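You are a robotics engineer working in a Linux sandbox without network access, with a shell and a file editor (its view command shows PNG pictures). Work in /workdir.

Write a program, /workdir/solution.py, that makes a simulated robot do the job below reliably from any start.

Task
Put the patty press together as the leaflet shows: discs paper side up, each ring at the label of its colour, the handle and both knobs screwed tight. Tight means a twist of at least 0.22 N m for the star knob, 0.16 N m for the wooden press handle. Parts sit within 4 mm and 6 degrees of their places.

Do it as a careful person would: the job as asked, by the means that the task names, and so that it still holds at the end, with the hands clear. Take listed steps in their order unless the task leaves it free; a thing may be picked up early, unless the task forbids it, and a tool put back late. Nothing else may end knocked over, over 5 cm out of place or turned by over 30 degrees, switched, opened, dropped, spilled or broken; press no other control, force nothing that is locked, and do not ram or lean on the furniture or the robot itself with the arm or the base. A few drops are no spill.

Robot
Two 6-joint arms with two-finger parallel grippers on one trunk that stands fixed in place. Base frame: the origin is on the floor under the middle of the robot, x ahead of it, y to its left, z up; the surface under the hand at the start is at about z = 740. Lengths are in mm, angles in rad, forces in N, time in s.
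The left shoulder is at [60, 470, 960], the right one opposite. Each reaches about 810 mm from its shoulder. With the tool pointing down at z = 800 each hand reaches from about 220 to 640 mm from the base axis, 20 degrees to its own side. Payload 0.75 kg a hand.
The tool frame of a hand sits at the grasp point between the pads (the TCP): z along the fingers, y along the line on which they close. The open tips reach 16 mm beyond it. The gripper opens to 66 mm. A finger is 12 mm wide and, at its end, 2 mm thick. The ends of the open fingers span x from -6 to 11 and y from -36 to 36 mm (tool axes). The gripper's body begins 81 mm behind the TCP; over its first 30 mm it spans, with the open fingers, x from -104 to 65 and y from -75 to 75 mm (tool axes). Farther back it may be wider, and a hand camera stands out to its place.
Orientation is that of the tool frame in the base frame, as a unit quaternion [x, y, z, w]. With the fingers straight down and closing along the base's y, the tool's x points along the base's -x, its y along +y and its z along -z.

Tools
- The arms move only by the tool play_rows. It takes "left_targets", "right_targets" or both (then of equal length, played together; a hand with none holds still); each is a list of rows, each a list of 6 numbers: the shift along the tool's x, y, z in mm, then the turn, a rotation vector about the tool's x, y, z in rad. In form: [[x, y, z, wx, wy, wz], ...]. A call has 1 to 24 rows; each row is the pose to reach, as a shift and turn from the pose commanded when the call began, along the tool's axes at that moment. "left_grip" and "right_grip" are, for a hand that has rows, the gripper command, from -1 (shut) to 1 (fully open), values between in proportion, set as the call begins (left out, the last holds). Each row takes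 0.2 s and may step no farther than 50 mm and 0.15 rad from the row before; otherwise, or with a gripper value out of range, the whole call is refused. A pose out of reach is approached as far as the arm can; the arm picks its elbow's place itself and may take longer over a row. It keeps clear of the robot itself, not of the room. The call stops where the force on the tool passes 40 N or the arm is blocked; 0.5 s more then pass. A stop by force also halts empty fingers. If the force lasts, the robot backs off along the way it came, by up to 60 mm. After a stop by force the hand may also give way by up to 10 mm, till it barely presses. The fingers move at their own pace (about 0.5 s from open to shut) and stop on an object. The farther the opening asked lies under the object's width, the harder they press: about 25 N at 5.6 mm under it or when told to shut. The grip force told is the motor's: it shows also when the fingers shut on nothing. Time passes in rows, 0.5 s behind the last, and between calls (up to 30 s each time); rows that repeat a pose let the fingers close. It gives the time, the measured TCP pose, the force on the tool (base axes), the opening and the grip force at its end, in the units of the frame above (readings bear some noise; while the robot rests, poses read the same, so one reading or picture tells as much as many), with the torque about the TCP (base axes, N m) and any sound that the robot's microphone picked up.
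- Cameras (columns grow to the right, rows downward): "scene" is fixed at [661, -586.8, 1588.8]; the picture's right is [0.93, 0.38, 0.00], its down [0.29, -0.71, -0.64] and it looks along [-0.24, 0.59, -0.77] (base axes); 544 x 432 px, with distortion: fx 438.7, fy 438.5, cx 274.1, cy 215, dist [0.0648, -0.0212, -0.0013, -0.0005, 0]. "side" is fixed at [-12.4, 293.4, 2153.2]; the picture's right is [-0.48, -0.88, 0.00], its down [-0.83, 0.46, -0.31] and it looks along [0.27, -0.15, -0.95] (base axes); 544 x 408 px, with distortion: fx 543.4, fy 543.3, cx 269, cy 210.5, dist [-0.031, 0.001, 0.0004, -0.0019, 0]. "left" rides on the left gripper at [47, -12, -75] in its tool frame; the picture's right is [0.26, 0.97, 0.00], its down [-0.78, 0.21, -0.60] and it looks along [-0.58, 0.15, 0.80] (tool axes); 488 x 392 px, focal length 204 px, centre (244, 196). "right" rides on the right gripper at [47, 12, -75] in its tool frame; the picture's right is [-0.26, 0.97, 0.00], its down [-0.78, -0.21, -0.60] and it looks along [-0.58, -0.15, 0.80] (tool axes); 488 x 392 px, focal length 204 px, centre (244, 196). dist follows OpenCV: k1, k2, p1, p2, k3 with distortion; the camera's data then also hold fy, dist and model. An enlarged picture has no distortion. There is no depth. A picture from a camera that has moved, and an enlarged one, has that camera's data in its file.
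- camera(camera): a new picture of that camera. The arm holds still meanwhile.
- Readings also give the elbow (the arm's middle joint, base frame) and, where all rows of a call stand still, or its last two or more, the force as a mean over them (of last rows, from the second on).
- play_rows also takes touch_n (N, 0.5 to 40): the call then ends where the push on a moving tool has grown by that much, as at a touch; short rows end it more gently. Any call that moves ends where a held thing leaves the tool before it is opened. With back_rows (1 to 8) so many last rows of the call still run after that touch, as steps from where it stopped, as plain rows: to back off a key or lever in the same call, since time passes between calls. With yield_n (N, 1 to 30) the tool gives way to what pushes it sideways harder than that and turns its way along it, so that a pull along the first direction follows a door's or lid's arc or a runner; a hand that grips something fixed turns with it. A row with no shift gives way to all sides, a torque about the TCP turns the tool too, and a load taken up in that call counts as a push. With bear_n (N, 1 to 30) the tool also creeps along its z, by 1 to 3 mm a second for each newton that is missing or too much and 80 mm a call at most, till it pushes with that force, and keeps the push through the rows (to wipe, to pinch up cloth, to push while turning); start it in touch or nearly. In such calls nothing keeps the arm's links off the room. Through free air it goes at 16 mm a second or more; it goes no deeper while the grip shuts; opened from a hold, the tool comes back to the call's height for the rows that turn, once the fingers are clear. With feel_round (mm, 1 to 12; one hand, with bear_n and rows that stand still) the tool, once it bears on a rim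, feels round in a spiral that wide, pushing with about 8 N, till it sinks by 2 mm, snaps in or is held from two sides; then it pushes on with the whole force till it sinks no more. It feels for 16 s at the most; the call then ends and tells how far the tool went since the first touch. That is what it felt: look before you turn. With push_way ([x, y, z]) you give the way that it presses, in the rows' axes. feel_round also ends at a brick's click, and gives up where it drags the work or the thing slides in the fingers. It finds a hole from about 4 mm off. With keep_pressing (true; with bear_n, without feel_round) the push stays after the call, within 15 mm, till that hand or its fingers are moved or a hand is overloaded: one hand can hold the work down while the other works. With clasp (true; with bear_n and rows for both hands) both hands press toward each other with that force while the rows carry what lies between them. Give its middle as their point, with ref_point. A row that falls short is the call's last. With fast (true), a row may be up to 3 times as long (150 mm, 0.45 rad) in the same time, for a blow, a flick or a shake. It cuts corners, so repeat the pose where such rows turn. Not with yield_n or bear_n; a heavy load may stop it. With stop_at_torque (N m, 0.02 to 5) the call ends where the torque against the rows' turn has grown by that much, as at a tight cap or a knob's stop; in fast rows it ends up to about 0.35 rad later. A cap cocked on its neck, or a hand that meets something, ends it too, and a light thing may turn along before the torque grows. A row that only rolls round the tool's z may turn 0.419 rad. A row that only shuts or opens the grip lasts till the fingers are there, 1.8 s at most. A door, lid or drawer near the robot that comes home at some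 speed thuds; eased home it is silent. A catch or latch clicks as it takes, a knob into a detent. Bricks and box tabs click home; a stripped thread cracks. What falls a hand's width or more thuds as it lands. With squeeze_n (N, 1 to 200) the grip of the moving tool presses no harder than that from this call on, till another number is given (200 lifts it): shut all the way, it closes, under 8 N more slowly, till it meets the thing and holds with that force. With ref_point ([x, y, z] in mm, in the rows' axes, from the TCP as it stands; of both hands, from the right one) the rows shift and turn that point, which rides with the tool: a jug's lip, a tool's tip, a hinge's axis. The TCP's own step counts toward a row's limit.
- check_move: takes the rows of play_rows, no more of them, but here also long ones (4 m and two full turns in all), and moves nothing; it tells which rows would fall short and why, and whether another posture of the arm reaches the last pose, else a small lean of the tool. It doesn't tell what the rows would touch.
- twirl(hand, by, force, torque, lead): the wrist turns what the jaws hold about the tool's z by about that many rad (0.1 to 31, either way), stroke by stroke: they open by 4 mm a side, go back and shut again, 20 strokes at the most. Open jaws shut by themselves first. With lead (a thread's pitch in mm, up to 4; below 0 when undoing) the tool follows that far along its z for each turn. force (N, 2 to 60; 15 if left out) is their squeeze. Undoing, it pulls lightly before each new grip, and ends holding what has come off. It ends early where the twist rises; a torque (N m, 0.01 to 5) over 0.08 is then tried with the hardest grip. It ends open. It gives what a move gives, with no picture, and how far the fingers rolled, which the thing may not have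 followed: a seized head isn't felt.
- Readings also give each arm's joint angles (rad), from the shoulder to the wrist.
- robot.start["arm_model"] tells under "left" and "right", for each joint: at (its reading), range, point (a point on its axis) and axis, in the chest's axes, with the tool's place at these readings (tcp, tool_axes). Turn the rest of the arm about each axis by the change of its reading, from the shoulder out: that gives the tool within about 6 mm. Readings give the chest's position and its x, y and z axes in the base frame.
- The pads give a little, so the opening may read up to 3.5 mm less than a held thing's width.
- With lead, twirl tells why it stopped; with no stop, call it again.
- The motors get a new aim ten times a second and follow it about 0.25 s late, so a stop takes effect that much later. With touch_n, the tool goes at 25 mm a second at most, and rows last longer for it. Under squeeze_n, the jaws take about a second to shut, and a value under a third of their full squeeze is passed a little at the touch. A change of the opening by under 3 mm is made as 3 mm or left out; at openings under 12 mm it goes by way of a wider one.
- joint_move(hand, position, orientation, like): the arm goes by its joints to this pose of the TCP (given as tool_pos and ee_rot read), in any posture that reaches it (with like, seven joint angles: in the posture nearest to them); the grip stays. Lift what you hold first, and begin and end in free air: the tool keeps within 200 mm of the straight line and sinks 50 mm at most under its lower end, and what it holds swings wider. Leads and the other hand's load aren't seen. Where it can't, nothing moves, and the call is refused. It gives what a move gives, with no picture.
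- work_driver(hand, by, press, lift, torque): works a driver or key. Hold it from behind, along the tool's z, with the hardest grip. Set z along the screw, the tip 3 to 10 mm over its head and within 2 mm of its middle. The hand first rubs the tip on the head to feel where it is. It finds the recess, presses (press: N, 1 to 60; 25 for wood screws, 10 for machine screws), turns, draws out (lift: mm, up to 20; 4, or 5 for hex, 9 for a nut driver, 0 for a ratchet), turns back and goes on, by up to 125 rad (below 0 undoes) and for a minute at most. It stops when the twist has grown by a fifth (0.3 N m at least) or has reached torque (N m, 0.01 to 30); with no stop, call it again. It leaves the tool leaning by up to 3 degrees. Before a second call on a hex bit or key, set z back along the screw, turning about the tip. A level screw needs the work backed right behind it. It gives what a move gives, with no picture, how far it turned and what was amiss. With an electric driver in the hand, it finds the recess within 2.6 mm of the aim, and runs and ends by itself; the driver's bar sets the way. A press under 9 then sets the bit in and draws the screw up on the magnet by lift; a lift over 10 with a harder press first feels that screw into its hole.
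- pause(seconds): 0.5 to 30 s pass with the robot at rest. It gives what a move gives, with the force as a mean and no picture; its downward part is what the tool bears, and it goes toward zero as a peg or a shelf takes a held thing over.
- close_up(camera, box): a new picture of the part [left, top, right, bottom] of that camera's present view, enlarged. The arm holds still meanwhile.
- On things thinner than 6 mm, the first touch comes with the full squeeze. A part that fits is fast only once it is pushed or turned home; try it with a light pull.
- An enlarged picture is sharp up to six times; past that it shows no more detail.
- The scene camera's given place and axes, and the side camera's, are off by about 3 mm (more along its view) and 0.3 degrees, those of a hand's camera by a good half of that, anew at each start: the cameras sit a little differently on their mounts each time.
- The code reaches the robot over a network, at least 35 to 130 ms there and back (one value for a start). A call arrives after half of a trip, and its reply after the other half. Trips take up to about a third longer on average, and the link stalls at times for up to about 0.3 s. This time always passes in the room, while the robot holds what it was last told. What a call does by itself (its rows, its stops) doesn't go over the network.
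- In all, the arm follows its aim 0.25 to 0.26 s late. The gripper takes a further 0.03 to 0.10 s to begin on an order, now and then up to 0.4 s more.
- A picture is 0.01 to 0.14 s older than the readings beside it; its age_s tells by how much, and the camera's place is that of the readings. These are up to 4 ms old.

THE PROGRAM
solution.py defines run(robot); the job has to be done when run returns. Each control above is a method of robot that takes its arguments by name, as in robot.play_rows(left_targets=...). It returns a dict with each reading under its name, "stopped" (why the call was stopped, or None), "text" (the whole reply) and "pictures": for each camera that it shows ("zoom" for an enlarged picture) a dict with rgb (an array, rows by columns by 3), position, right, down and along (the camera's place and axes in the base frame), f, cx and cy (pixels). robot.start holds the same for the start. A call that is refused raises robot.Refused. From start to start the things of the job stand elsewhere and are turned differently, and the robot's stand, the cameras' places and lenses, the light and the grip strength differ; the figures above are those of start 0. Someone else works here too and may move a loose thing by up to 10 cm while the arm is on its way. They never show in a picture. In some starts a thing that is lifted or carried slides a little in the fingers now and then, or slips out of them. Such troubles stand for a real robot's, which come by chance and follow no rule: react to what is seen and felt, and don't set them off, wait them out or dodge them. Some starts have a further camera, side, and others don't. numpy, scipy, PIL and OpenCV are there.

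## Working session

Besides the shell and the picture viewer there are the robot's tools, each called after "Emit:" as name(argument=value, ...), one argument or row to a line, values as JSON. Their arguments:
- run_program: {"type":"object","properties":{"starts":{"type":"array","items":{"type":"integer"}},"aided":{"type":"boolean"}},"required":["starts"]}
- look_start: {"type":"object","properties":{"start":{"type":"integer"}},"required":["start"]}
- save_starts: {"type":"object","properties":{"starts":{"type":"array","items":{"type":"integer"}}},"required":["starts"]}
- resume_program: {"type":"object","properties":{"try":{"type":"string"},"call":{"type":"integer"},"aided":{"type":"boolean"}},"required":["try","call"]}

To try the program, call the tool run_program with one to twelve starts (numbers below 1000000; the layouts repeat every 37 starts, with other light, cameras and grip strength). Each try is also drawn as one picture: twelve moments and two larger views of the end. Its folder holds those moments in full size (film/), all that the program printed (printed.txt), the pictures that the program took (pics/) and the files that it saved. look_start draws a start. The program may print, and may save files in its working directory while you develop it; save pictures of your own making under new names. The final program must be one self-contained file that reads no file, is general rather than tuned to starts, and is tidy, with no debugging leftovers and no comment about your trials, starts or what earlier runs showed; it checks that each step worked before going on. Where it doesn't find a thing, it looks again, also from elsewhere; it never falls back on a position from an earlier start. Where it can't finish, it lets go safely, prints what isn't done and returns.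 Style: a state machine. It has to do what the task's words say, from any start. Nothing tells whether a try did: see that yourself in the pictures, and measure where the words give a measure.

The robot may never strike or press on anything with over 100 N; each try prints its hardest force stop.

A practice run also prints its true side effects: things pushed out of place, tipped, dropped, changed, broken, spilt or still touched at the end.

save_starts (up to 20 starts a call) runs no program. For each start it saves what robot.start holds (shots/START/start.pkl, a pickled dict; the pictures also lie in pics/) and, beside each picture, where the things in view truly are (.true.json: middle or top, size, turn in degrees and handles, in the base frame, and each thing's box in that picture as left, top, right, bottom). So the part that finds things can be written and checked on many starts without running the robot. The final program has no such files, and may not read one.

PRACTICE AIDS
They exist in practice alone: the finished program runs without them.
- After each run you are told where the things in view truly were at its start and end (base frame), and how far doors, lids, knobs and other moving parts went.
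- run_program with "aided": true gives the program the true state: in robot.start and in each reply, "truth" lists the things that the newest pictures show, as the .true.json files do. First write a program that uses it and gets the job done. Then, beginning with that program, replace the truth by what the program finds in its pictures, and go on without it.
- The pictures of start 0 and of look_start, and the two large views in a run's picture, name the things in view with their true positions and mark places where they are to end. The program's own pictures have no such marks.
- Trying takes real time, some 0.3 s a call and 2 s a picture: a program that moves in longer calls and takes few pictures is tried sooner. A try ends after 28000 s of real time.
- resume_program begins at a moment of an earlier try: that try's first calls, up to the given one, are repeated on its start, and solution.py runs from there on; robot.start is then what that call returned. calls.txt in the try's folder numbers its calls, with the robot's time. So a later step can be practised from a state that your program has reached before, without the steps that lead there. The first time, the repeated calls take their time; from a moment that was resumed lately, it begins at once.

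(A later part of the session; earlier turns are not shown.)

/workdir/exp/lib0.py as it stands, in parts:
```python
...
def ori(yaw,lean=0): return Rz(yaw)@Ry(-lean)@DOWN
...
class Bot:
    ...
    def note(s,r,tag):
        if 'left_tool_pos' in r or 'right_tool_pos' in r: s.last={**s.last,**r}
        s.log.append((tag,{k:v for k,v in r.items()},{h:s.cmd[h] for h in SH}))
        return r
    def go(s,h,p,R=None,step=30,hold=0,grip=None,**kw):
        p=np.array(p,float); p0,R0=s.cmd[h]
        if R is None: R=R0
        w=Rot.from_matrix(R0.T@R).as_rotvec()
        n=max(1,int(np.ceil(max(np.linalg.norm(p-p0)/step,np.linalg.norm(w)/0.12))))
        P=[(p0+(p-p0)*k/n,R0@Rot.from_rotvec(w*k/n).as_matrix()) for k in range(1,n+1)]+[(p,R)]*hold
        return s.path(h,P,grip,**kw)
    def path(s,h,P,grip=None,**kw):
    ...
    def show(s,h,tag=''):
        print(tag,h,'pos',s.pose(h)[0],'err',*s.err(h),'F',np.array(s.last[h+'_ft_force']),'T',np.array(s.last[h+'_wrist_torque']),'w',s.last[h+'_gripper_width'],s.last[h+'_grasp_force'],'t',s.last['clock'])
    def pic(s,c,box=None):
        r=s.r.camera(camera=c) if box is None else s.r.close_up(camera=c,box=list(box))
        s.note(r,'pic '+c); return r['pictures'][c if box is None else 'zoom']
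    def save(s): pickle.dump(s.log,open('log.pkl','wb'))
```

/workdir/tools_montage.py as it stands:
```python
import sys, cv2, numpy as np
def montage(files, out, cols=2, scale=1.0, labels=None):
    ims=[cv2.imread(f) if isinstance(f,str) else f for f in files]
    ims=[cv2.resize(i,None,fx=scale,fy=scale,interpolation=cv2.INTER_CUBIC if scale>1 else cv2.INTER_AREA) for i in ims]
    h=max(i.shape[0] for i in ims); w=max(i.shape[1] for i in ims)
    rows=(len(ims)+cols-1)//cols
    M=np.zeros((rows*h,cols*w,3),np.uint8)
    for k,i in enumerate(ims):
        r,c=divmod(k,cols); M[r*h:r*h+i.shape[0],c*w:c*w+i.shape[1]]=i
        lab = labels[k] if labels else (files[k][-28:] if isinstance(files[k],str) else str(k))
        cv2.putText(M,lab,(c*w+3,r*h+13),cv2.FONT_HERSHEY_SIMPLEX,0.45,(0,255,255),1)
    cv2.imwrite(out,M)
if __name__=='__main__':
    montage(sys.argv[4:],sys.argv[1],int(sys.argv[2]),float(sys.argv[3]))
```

View /workdir/tmp/m.png

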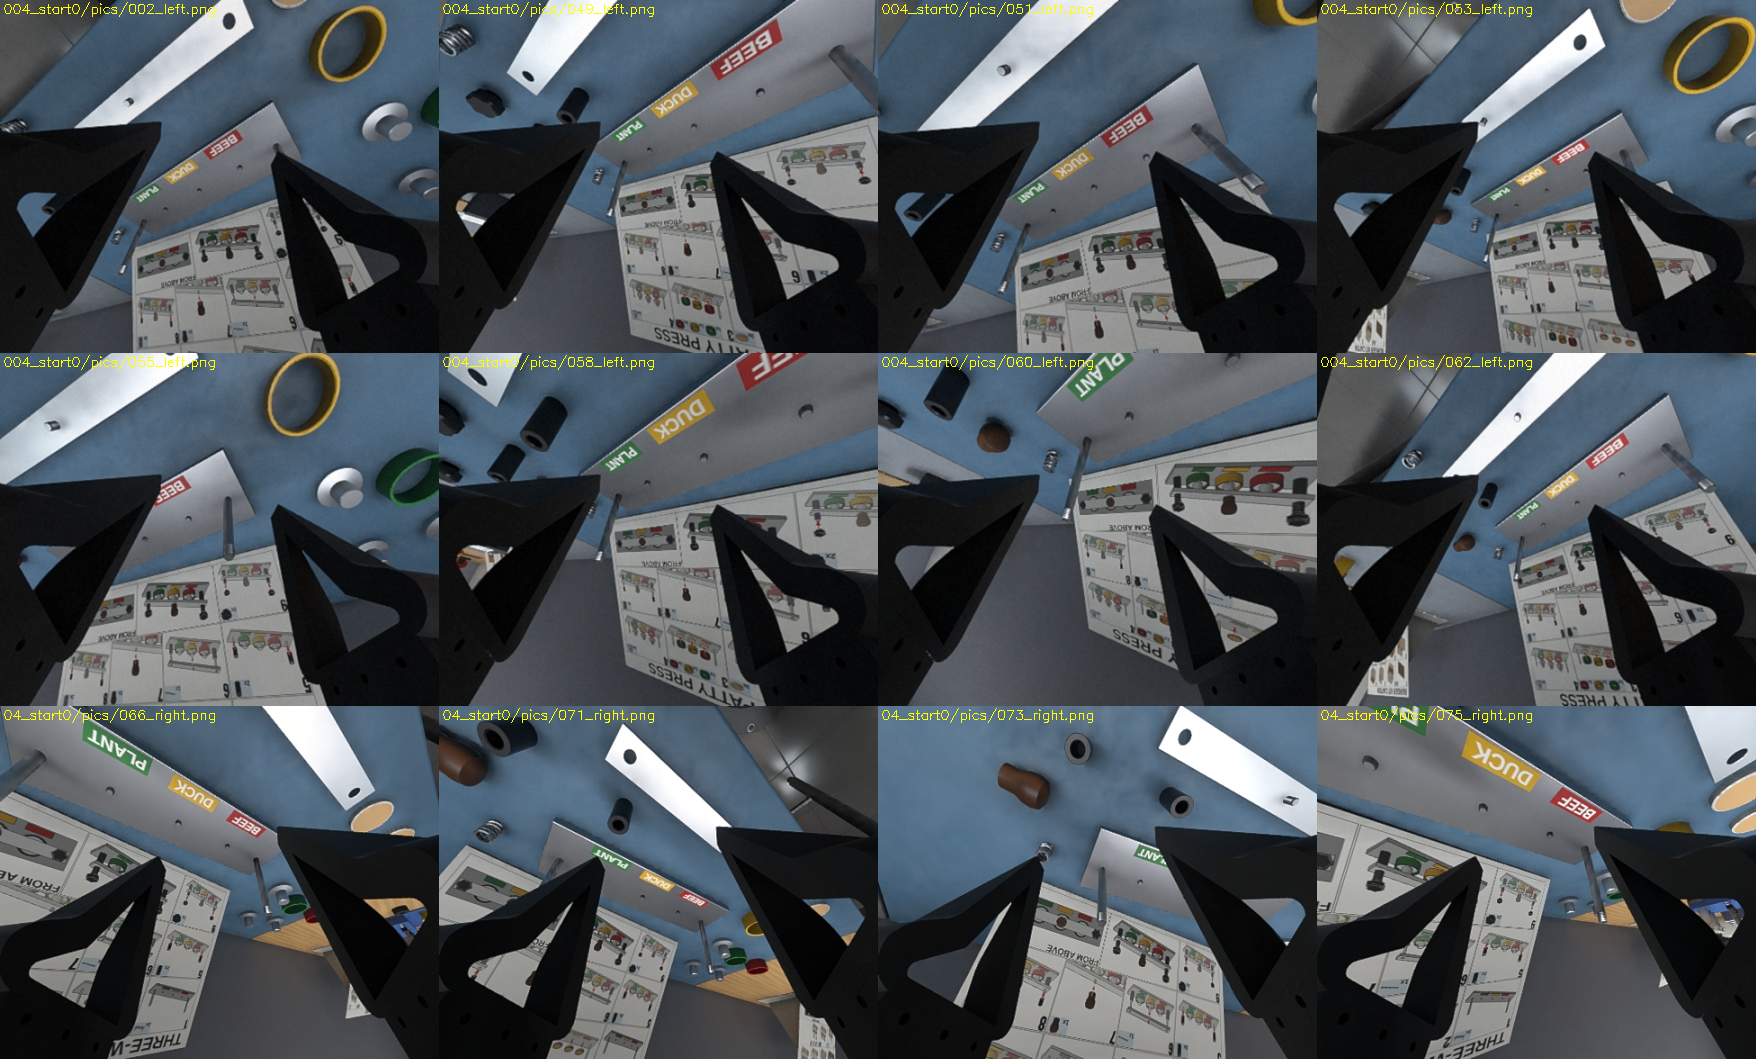

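```bash
cd /workdir; cat > exp/v0.py <<'EOF'
import numpy as np, cv2, json
from scipy.spatial.transform import Rotation as Rot
np.set_printoptions(precision=2, suppress=True, linewidth=200)
def load(f):
    j=json.load(open(f.replace('.png','.json'))); j={k:(np.array(v) if isinstance(v,list) else v) for k,v in j.items()}
    j['rgb']=cv2.imread(f)[:,:,::-1].copy(); return j
def axes(p):
    R=np.stack([p['right'],p['down'],p['along']],1); u,s,v=np.linalg.svd(R); return u@v
def proj(p,X):
    c=(np.asarray(X,float)-p['position'])@axes(p); x=c[...,0]/c[...,2]; y=c[...,1]/c[...,2]
    if 'dist' in p:
        k1,k2,p1,p2,k3=p['dist']; r=x*x+y*y; g=1+k1*r+k2*r*r+k3*r**3
        x,y=x*g+2*p1*x*y+p2*(r+2*x*x), y*g+p1*(r+2*y*y)+2*p2*x*y
    return np.stack([p['f']*x+p['cx'],p.get('fy',p['f'])*y+p['cy']],-1)
def back(p,uv,z):
    uv=np.atleast_2d(np.array(uv,float))
    d=np.c_[(uv[:,0]-p['cx'])/p['f'],(uv[:,1]-p['cy'])/p['f'],np.ones(len(uv))]@axes(p).T
    return p['position']+d*((z-p['position'][2])/d[:,2])[:,None]
def ortho(p,c,yaw,w,h,z,res=4):
    u,v=np.meshgrid((np.arange(w*res)+.5)/res-w/2,h/2-(np.arange(h*res)+.5)/res)
    ca,sa=np.cos(yaw),np.sin(yaw)
    X=np.stack([c[0]+ca*u-sa*v,c[1]+sa*u+ca*v,np.full(u.shape,z)],-1)
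    m=proj(p,X).astype(np.float32)
    return cv2.remap(p['rgb'],m[...,0],m[...,1],cv2.INTER_CUBIC)
EOF
python3 - <<'EOF'
import sys; sys.path.insert(0,'exp')
from v0 import *
p=load('runs/002_start0/pics/006_zoom.png')
a=ortho(p,(478,-7),np.radians(-85),360,130,752)
b=ortho(p,(329,2),np.radians(-89),360,70,752)
im=np.vstack([a,b])[:,:,::-1].copy()
for x in range(-180,181,20):
    cv2.line(im,(720+4*x,0),(720+4*x,10),(0,255,255)); cv2.putText(im,str(x),(720+4*x-10,22),0,0.4,(0,255,255))
for y in range(-60,61,10):
    cv2.line(im,(0,260-4*y),(10,260-4*y),(0,255,255)); cv2.putText(im,str(y),(12,264-4*y),0,0.4,(0,255,255))
cv2.imwrite('tmp/m.png',im)
EOF
```

```text
(no output)
```

View /workdir/tmp/m.png

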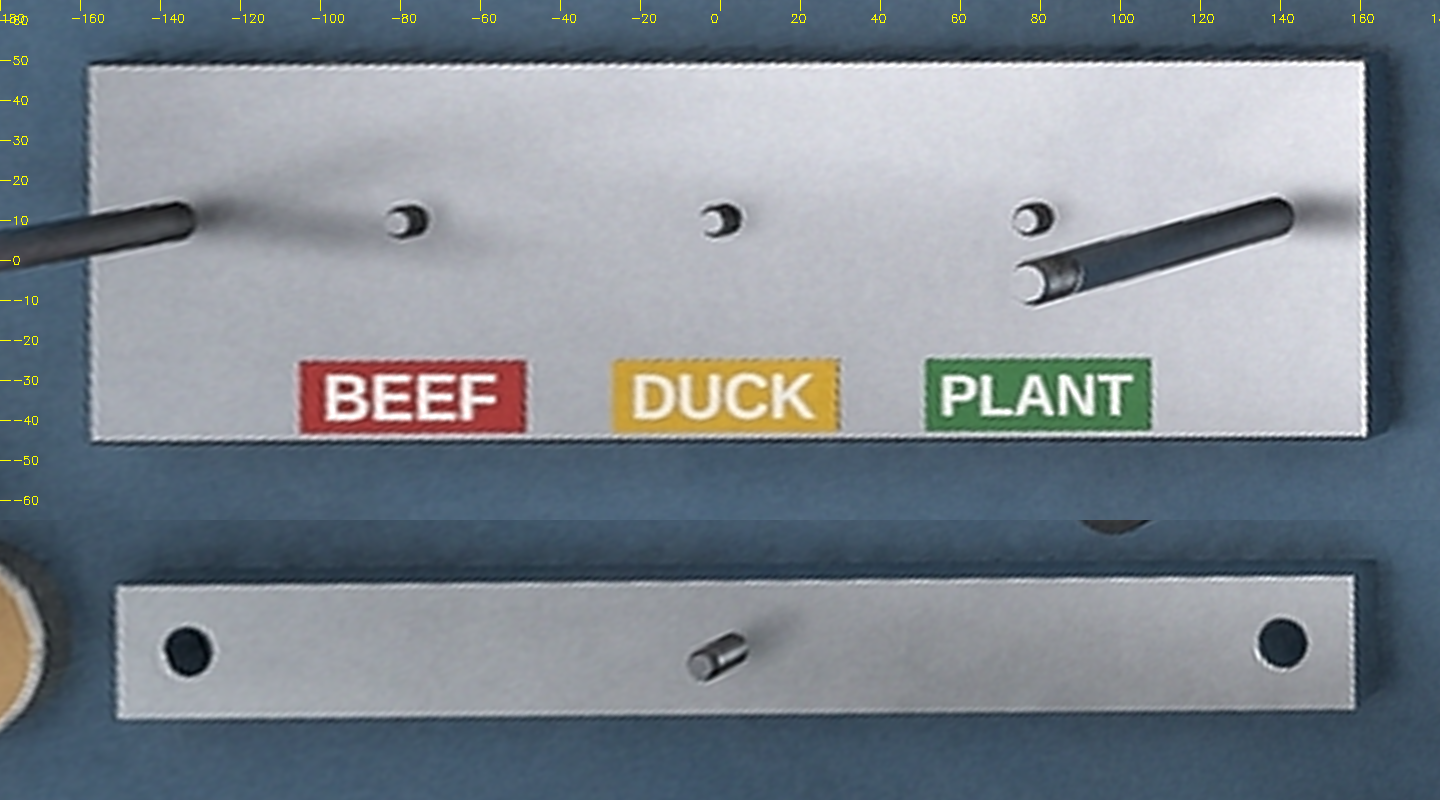

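```bash
cd /workdir; cat exp/lib0.py > solution.py; cat >> solution.py <<'EOF'
def run(robot):
    b=Bot(robot)
    b.go('right',[380,-330,1020],ori(np.pi/2,np.radians(50)))
    for g in (1,-1):
      for yaw in (0,-np.pi/2,-np.pi/4, np.pi/2)[:4 if g==1 else 1]:
        b.go('left',[400,130,940],ori(yaw),grip=g,hold=3)
        b.pic('right',[244-75,196-85,244+75,196+35]); b.pic('left')
    b.go('left',[350,300,1000],ori(0),grip=1)
    h='right'; p=np.array([454,-86,845.])
    b.go(h,p+[0,0,90],ori(0)); b.pic(h)
    b.go(h,p,step=15); b.show(h); b.pic(h)
    b.go(h,p,grip=-1,hold=4); b.show(h); b.pic(h)
    for k in range(7):
        b.go(h,b.cmd[h][0]+[-4,10,0],step=5); b.show(h)
    b.pic(h)
    b.go(h,b.cmd[h][0],grip=1,hold=4)
    b.go(h,b.cmd[h][0]+[0,0,100]); b.pic('scene')
    b.save()
EOF
```

```text
(no output)
```

Emit:
run_program(
  starts=[15],
  aided=true,
)

```text
start 15: the program ran to its end; ended at 45 s after 34 calls; force stops 1, the hardest at 40 N; side effects: none; picture: runs/005_start15/film.png
truly, at the start (base frame, mm): patty press base middle [479.0, -221.0, 797.0], turned -76.0 degrees; lifter disc middle [372.0, 145.0, 744.0], turned -96.0 degrees; red mould ring middle [446.0, 302.0, 753.0], turned -140.0 degrees; press follower middle [413.0, 63.0, 758.0], turned 77.0 degrees; lifter disc middle [355.0, 215.0, 744.0], turned -90.0 degrees; yellow mould ring middle [500.0, 68.0, 753.0], turned -79.0 degrees; press follower middle [608.0, 316.0, 758.0], turned 105.0 degrees; lifter disc middle [285.0, 239.0, 744.0], turned 165.0 degrees; green mould ring middle [445.0, 215.0, 753.0], turned -90.0 degrees; press follower middle [552.0, 213.0, 758.0], turned -50.0 degrees; press bar middle [327.0, -56.0, 752.0], turned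 -86.0 degrees; stop sleeve middle [546.0, -487.0, 763.0], turned 109.0 degrees; press spring middle [452.0, -501.0, 755.0], turned -88.0 degrees; stop sleeve middle [497.0, -437.0, 763.0], turned 153.0 degrees; press spring middle [384.0, -457.0, 755.0], turned 161.0 degrees; star knob middle [355.0, -325.0, 752.0], turned 118.0 degrees
truly, at the end (base frame, mm): patty press base middle [481.0, -216.0, 797.0], turned -78.0 degrees; lifter disc middle [372.0, 145.0, 744.0], turned -96.0 degrees; red mould ring middle [446.0, 302.0, 753.0], turned -140.0 degrees; press follower middle [413.0, 63.0, 758.0], turned 77.0 degrees; lifter disc middle [355.0, 215.0, 744.0], turned -90.0 degrees; yellow mould ring middle [500.0, 68.0, 753.0], turned -79.0 degrees; press follower middle [608.0, 316.0, 758.0], turned 105.0 degrees; lifter disc middle [285.0, 239.0, 744.0], turned 165.0 degrees; green mould ring middle [445.0, 215.0, 753.0], turned -90.0 degrees; press follower middle [552.0, 213.0, 758.0], turned -50.0 degrees; press bar middle [327.0, -56.0, 752.0], turned -86.0 degrees; stop sleeve middle [546.0, -487.0, 763.0], turned 109.0 degrees; press spring middle [452.0, -501.0, 755.0], turned -88.0 degrees; stop sleeve middle [497.0, -437.0, 763.0], turned 153.0 degrees; press spring middle [384.0, -457.0, 755.0], turned 161.0 degrees; star knob middle [355.0, -325.0, 752.0], turned 118.0 degrees
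 right pos [456.1 -86.6 848.5] err [ 2.1 -0.6  3.5] [ 0.23 -0.11 -0.  ] F [2.4 3.1 4.9] T [-0.2   0.25  0.03] w 65.9 0.0 t 30.6
 right pos [456.7 -89.2 847.4] err [ 2.7 -3.2  2.4] [-0.23  0.11 -0.34] F [-2.4 -2.4  5.2] T [0.16 0.05 0.03] w 9.7 32.9 t 32.7
 right pos [457.  -88.9 847.3] err [  7.  -12.9   2.3] [-0.92  0.8  -1.15] F [-18.7 -21.4   7. ] T [ 0.51 -0.06 -0.02] w 9.8 33.3 t 34.1
 right pos [457.2 -88.7 847.2] err [ 11.2 -22.7   2.2] [-1.72  1.26 -1.95] F [-21.8 -28.8   9.2] T [ 0.51 -0.04 -0.01] w 9.9 33.3 t 35.3
STOP stopped in row 3 (right hand): the force on the tool passed its limit at 40 N (the readings are from after the stop); the commanded pose is now the measured one
 right pos [459.  -88.7 845.5] err [0. 0. 0.] [0. 0. 0.] F [9.  9.4 2.2] T [-0.03  0.21  0.02] w 10.1 33.0 t 36.5
 right pos [459.  -88.7 845.5] err [  4. -10.   0.] [-0.12 -0.   -0.23] F [-16.2 -19.4  -1.4] T [ 0.66 -0.12  0.02] w 10.1 32.8 t 37.7
 right pos [459.3 -88.4 845.4] err [  8.3 -19.7  -0.1] [-1.03  0.8  -1.26] F [-22.  -27.3   0.6] T [ 0.61 -0.03  0.08] w 10.2 33.1 t 38.9
 right pos [461.6 -86.9 845. ] err [ 14.6 -28.2  -0.5] [-1.5   0.79 -2.06] F [-24.1 -31.9   1.6] T [ 0.55 -0.04  0.08] w 10.4 32.7 t 40.2
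 right pos [465.8 -83.1 843.9] err [ 22.8 -34.4  -1.6] [-1.75  0.44 -2.74] F [-21.4 -32.9   0.5] T [ 0.59 -0.07  0.12] w 10.4 32.9 t 41.5
```

```bash
cd /workdir; d=$(ls -d runs/* | tail -1); python3 tools_montage.py tmp/m.png 3 1.15 $d/pics/*zoom.png $(ls $d/pics/*right.png | tail -1)
```

```text
(no output)
```

View /workdir/tmp/m.png

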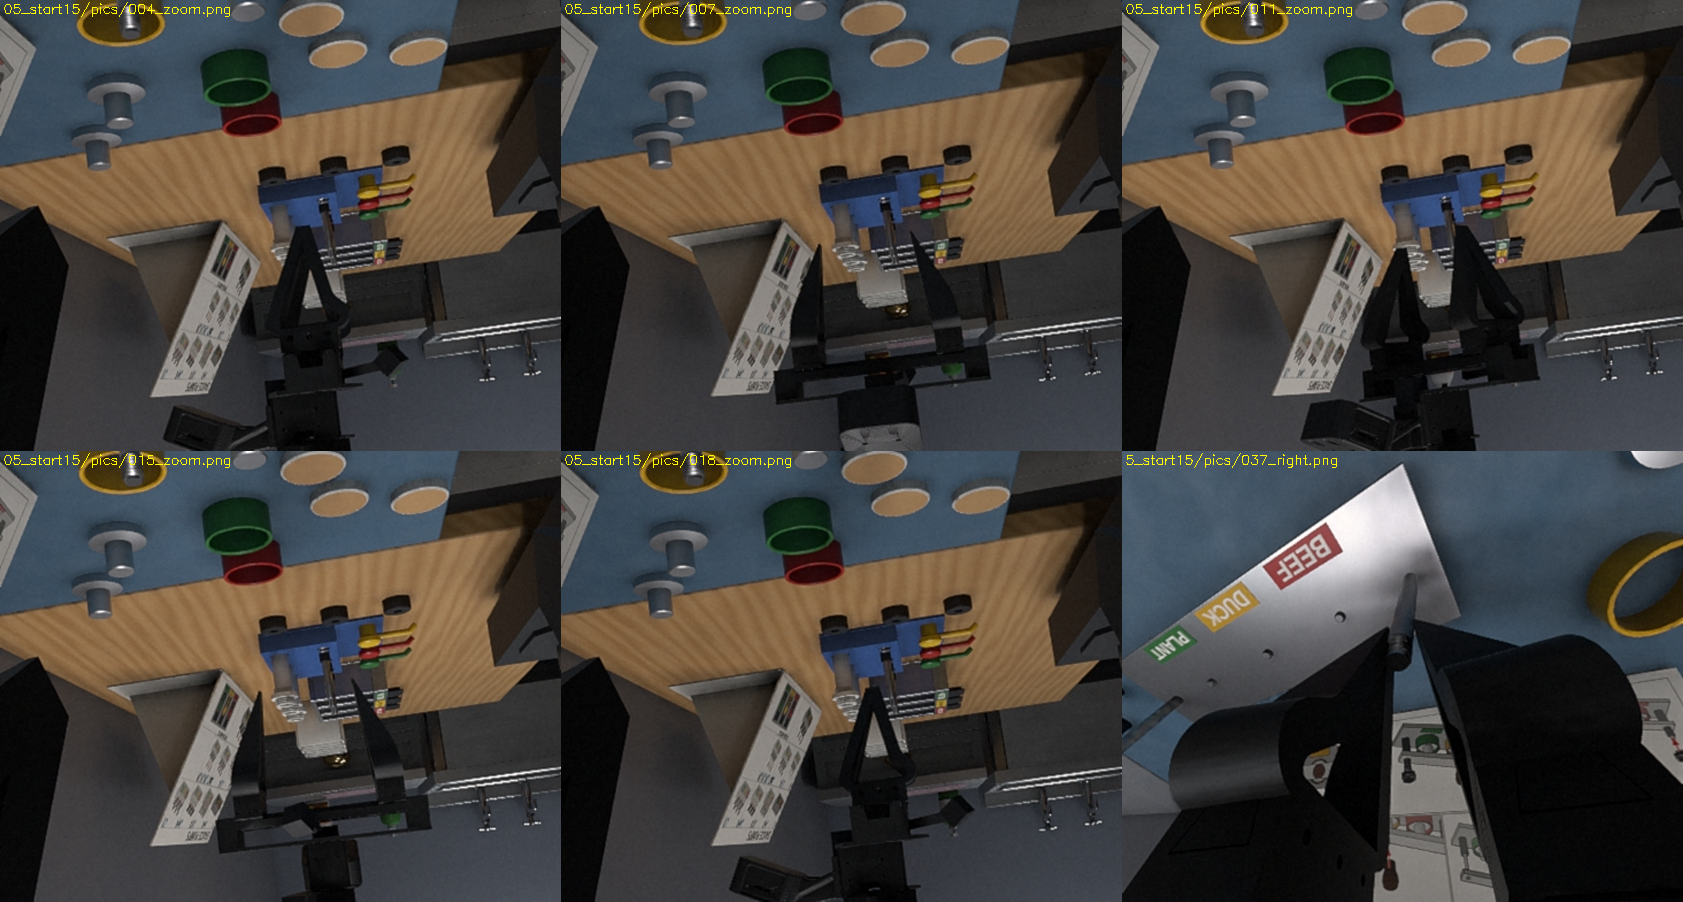

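```bash
cd /workdir; python3 - <<'EOF'
import sys,pickle; sys.path.insert(0,'exp')
from v0 import *
L=pickle.load(open('runs/005_start15/log.pkl','rb'))
out=[];last=None
for tag,r,c in L:
    if 'left_tool_pos' in r: last=r
    if tag=='pic right' and 'zoom' in r['pictures']:
        p=r['pictures']['zoom']; P=np.array(last['left_tool_pos']); R=Rot.from_quat(last['left_ee_rot']).as_matrix()
        ax=0 if abs(R[0,0])>0.6 else 1
        res=3; u,v=np.meshgrid(np.arange(-130*res,130*res)/res,np.arange(-170*res,40*res)/res)
        X=P+u[...,None]*R[:,ax]+v[...,None]*R[:,2]
        m=proj(p,X).astype(np.float32); im=cv2.remap(p['rgb'],m[...,0],m[...,1],cv2.INTER_CUBIC)
        im=(255*(im/255.)**0.45).astype(np.uint8)[:,:,::-1].copy()
        for x in range(-120,121,20):
            cv2.putText(im,str(x),((x+130)*res-10,im.shape[0]-3),0,0.4,(0,255,255))
            for z in range(-160,41,20): cv2.circle(im,((x+130)*res,(z+170)*res),1,(0,255,255),-1)
        for z in range(-160,41,20): cv2.putText(im,str(z),(0,(z+170)*res),0,0.4,(0,255,255))
        out.append(im)
from tools_montage import montage
montage([out[4],out[1]],'tmp/m.png',2)
EOF
```

```text
(no output)
```

View /workdir/tmp/m.png

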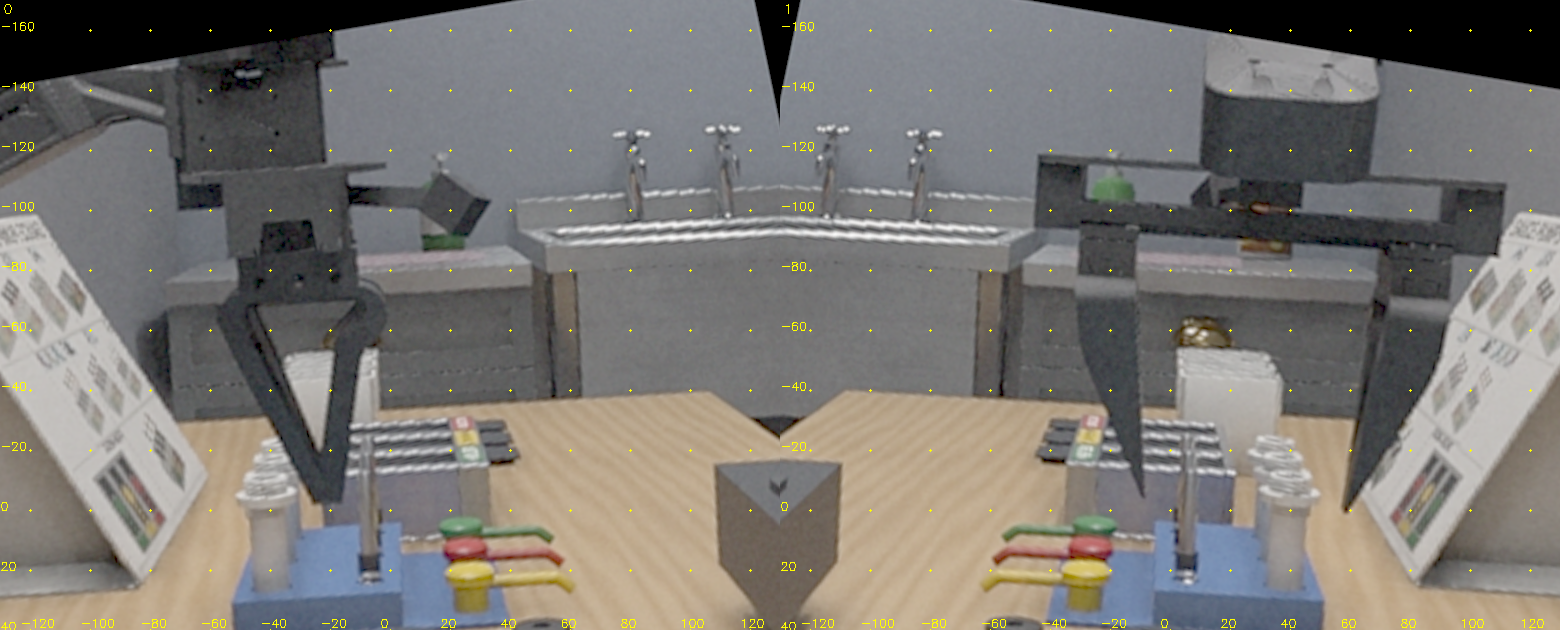

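```bash
cd /workdir; python3 - <<'EOF'
import sys,pickle; sys.path.insert(0,'exp')
from v0 import *
from tools_montage import montage
a=cv2.imread('runs/004_start0/pics/051_left.png')[60:220,200:440]
b=cv2.imread('runs/004_start0/pics/073_right.png')[20:180,110:350]
c=cv2.imread('shots/16/pics/000_left.png')[0:160,150:390]
d=cv2.imread('shots/7/pics/000_right.png')[0:160,100:340]
montage([cv2.resize(i,None,fx=3,fy=3,interpolation=cv2.INTER_NEAREST) for i in (a,b,c,d)],'tmp/m.png',2)
EOF
```

```text
(no output)
```

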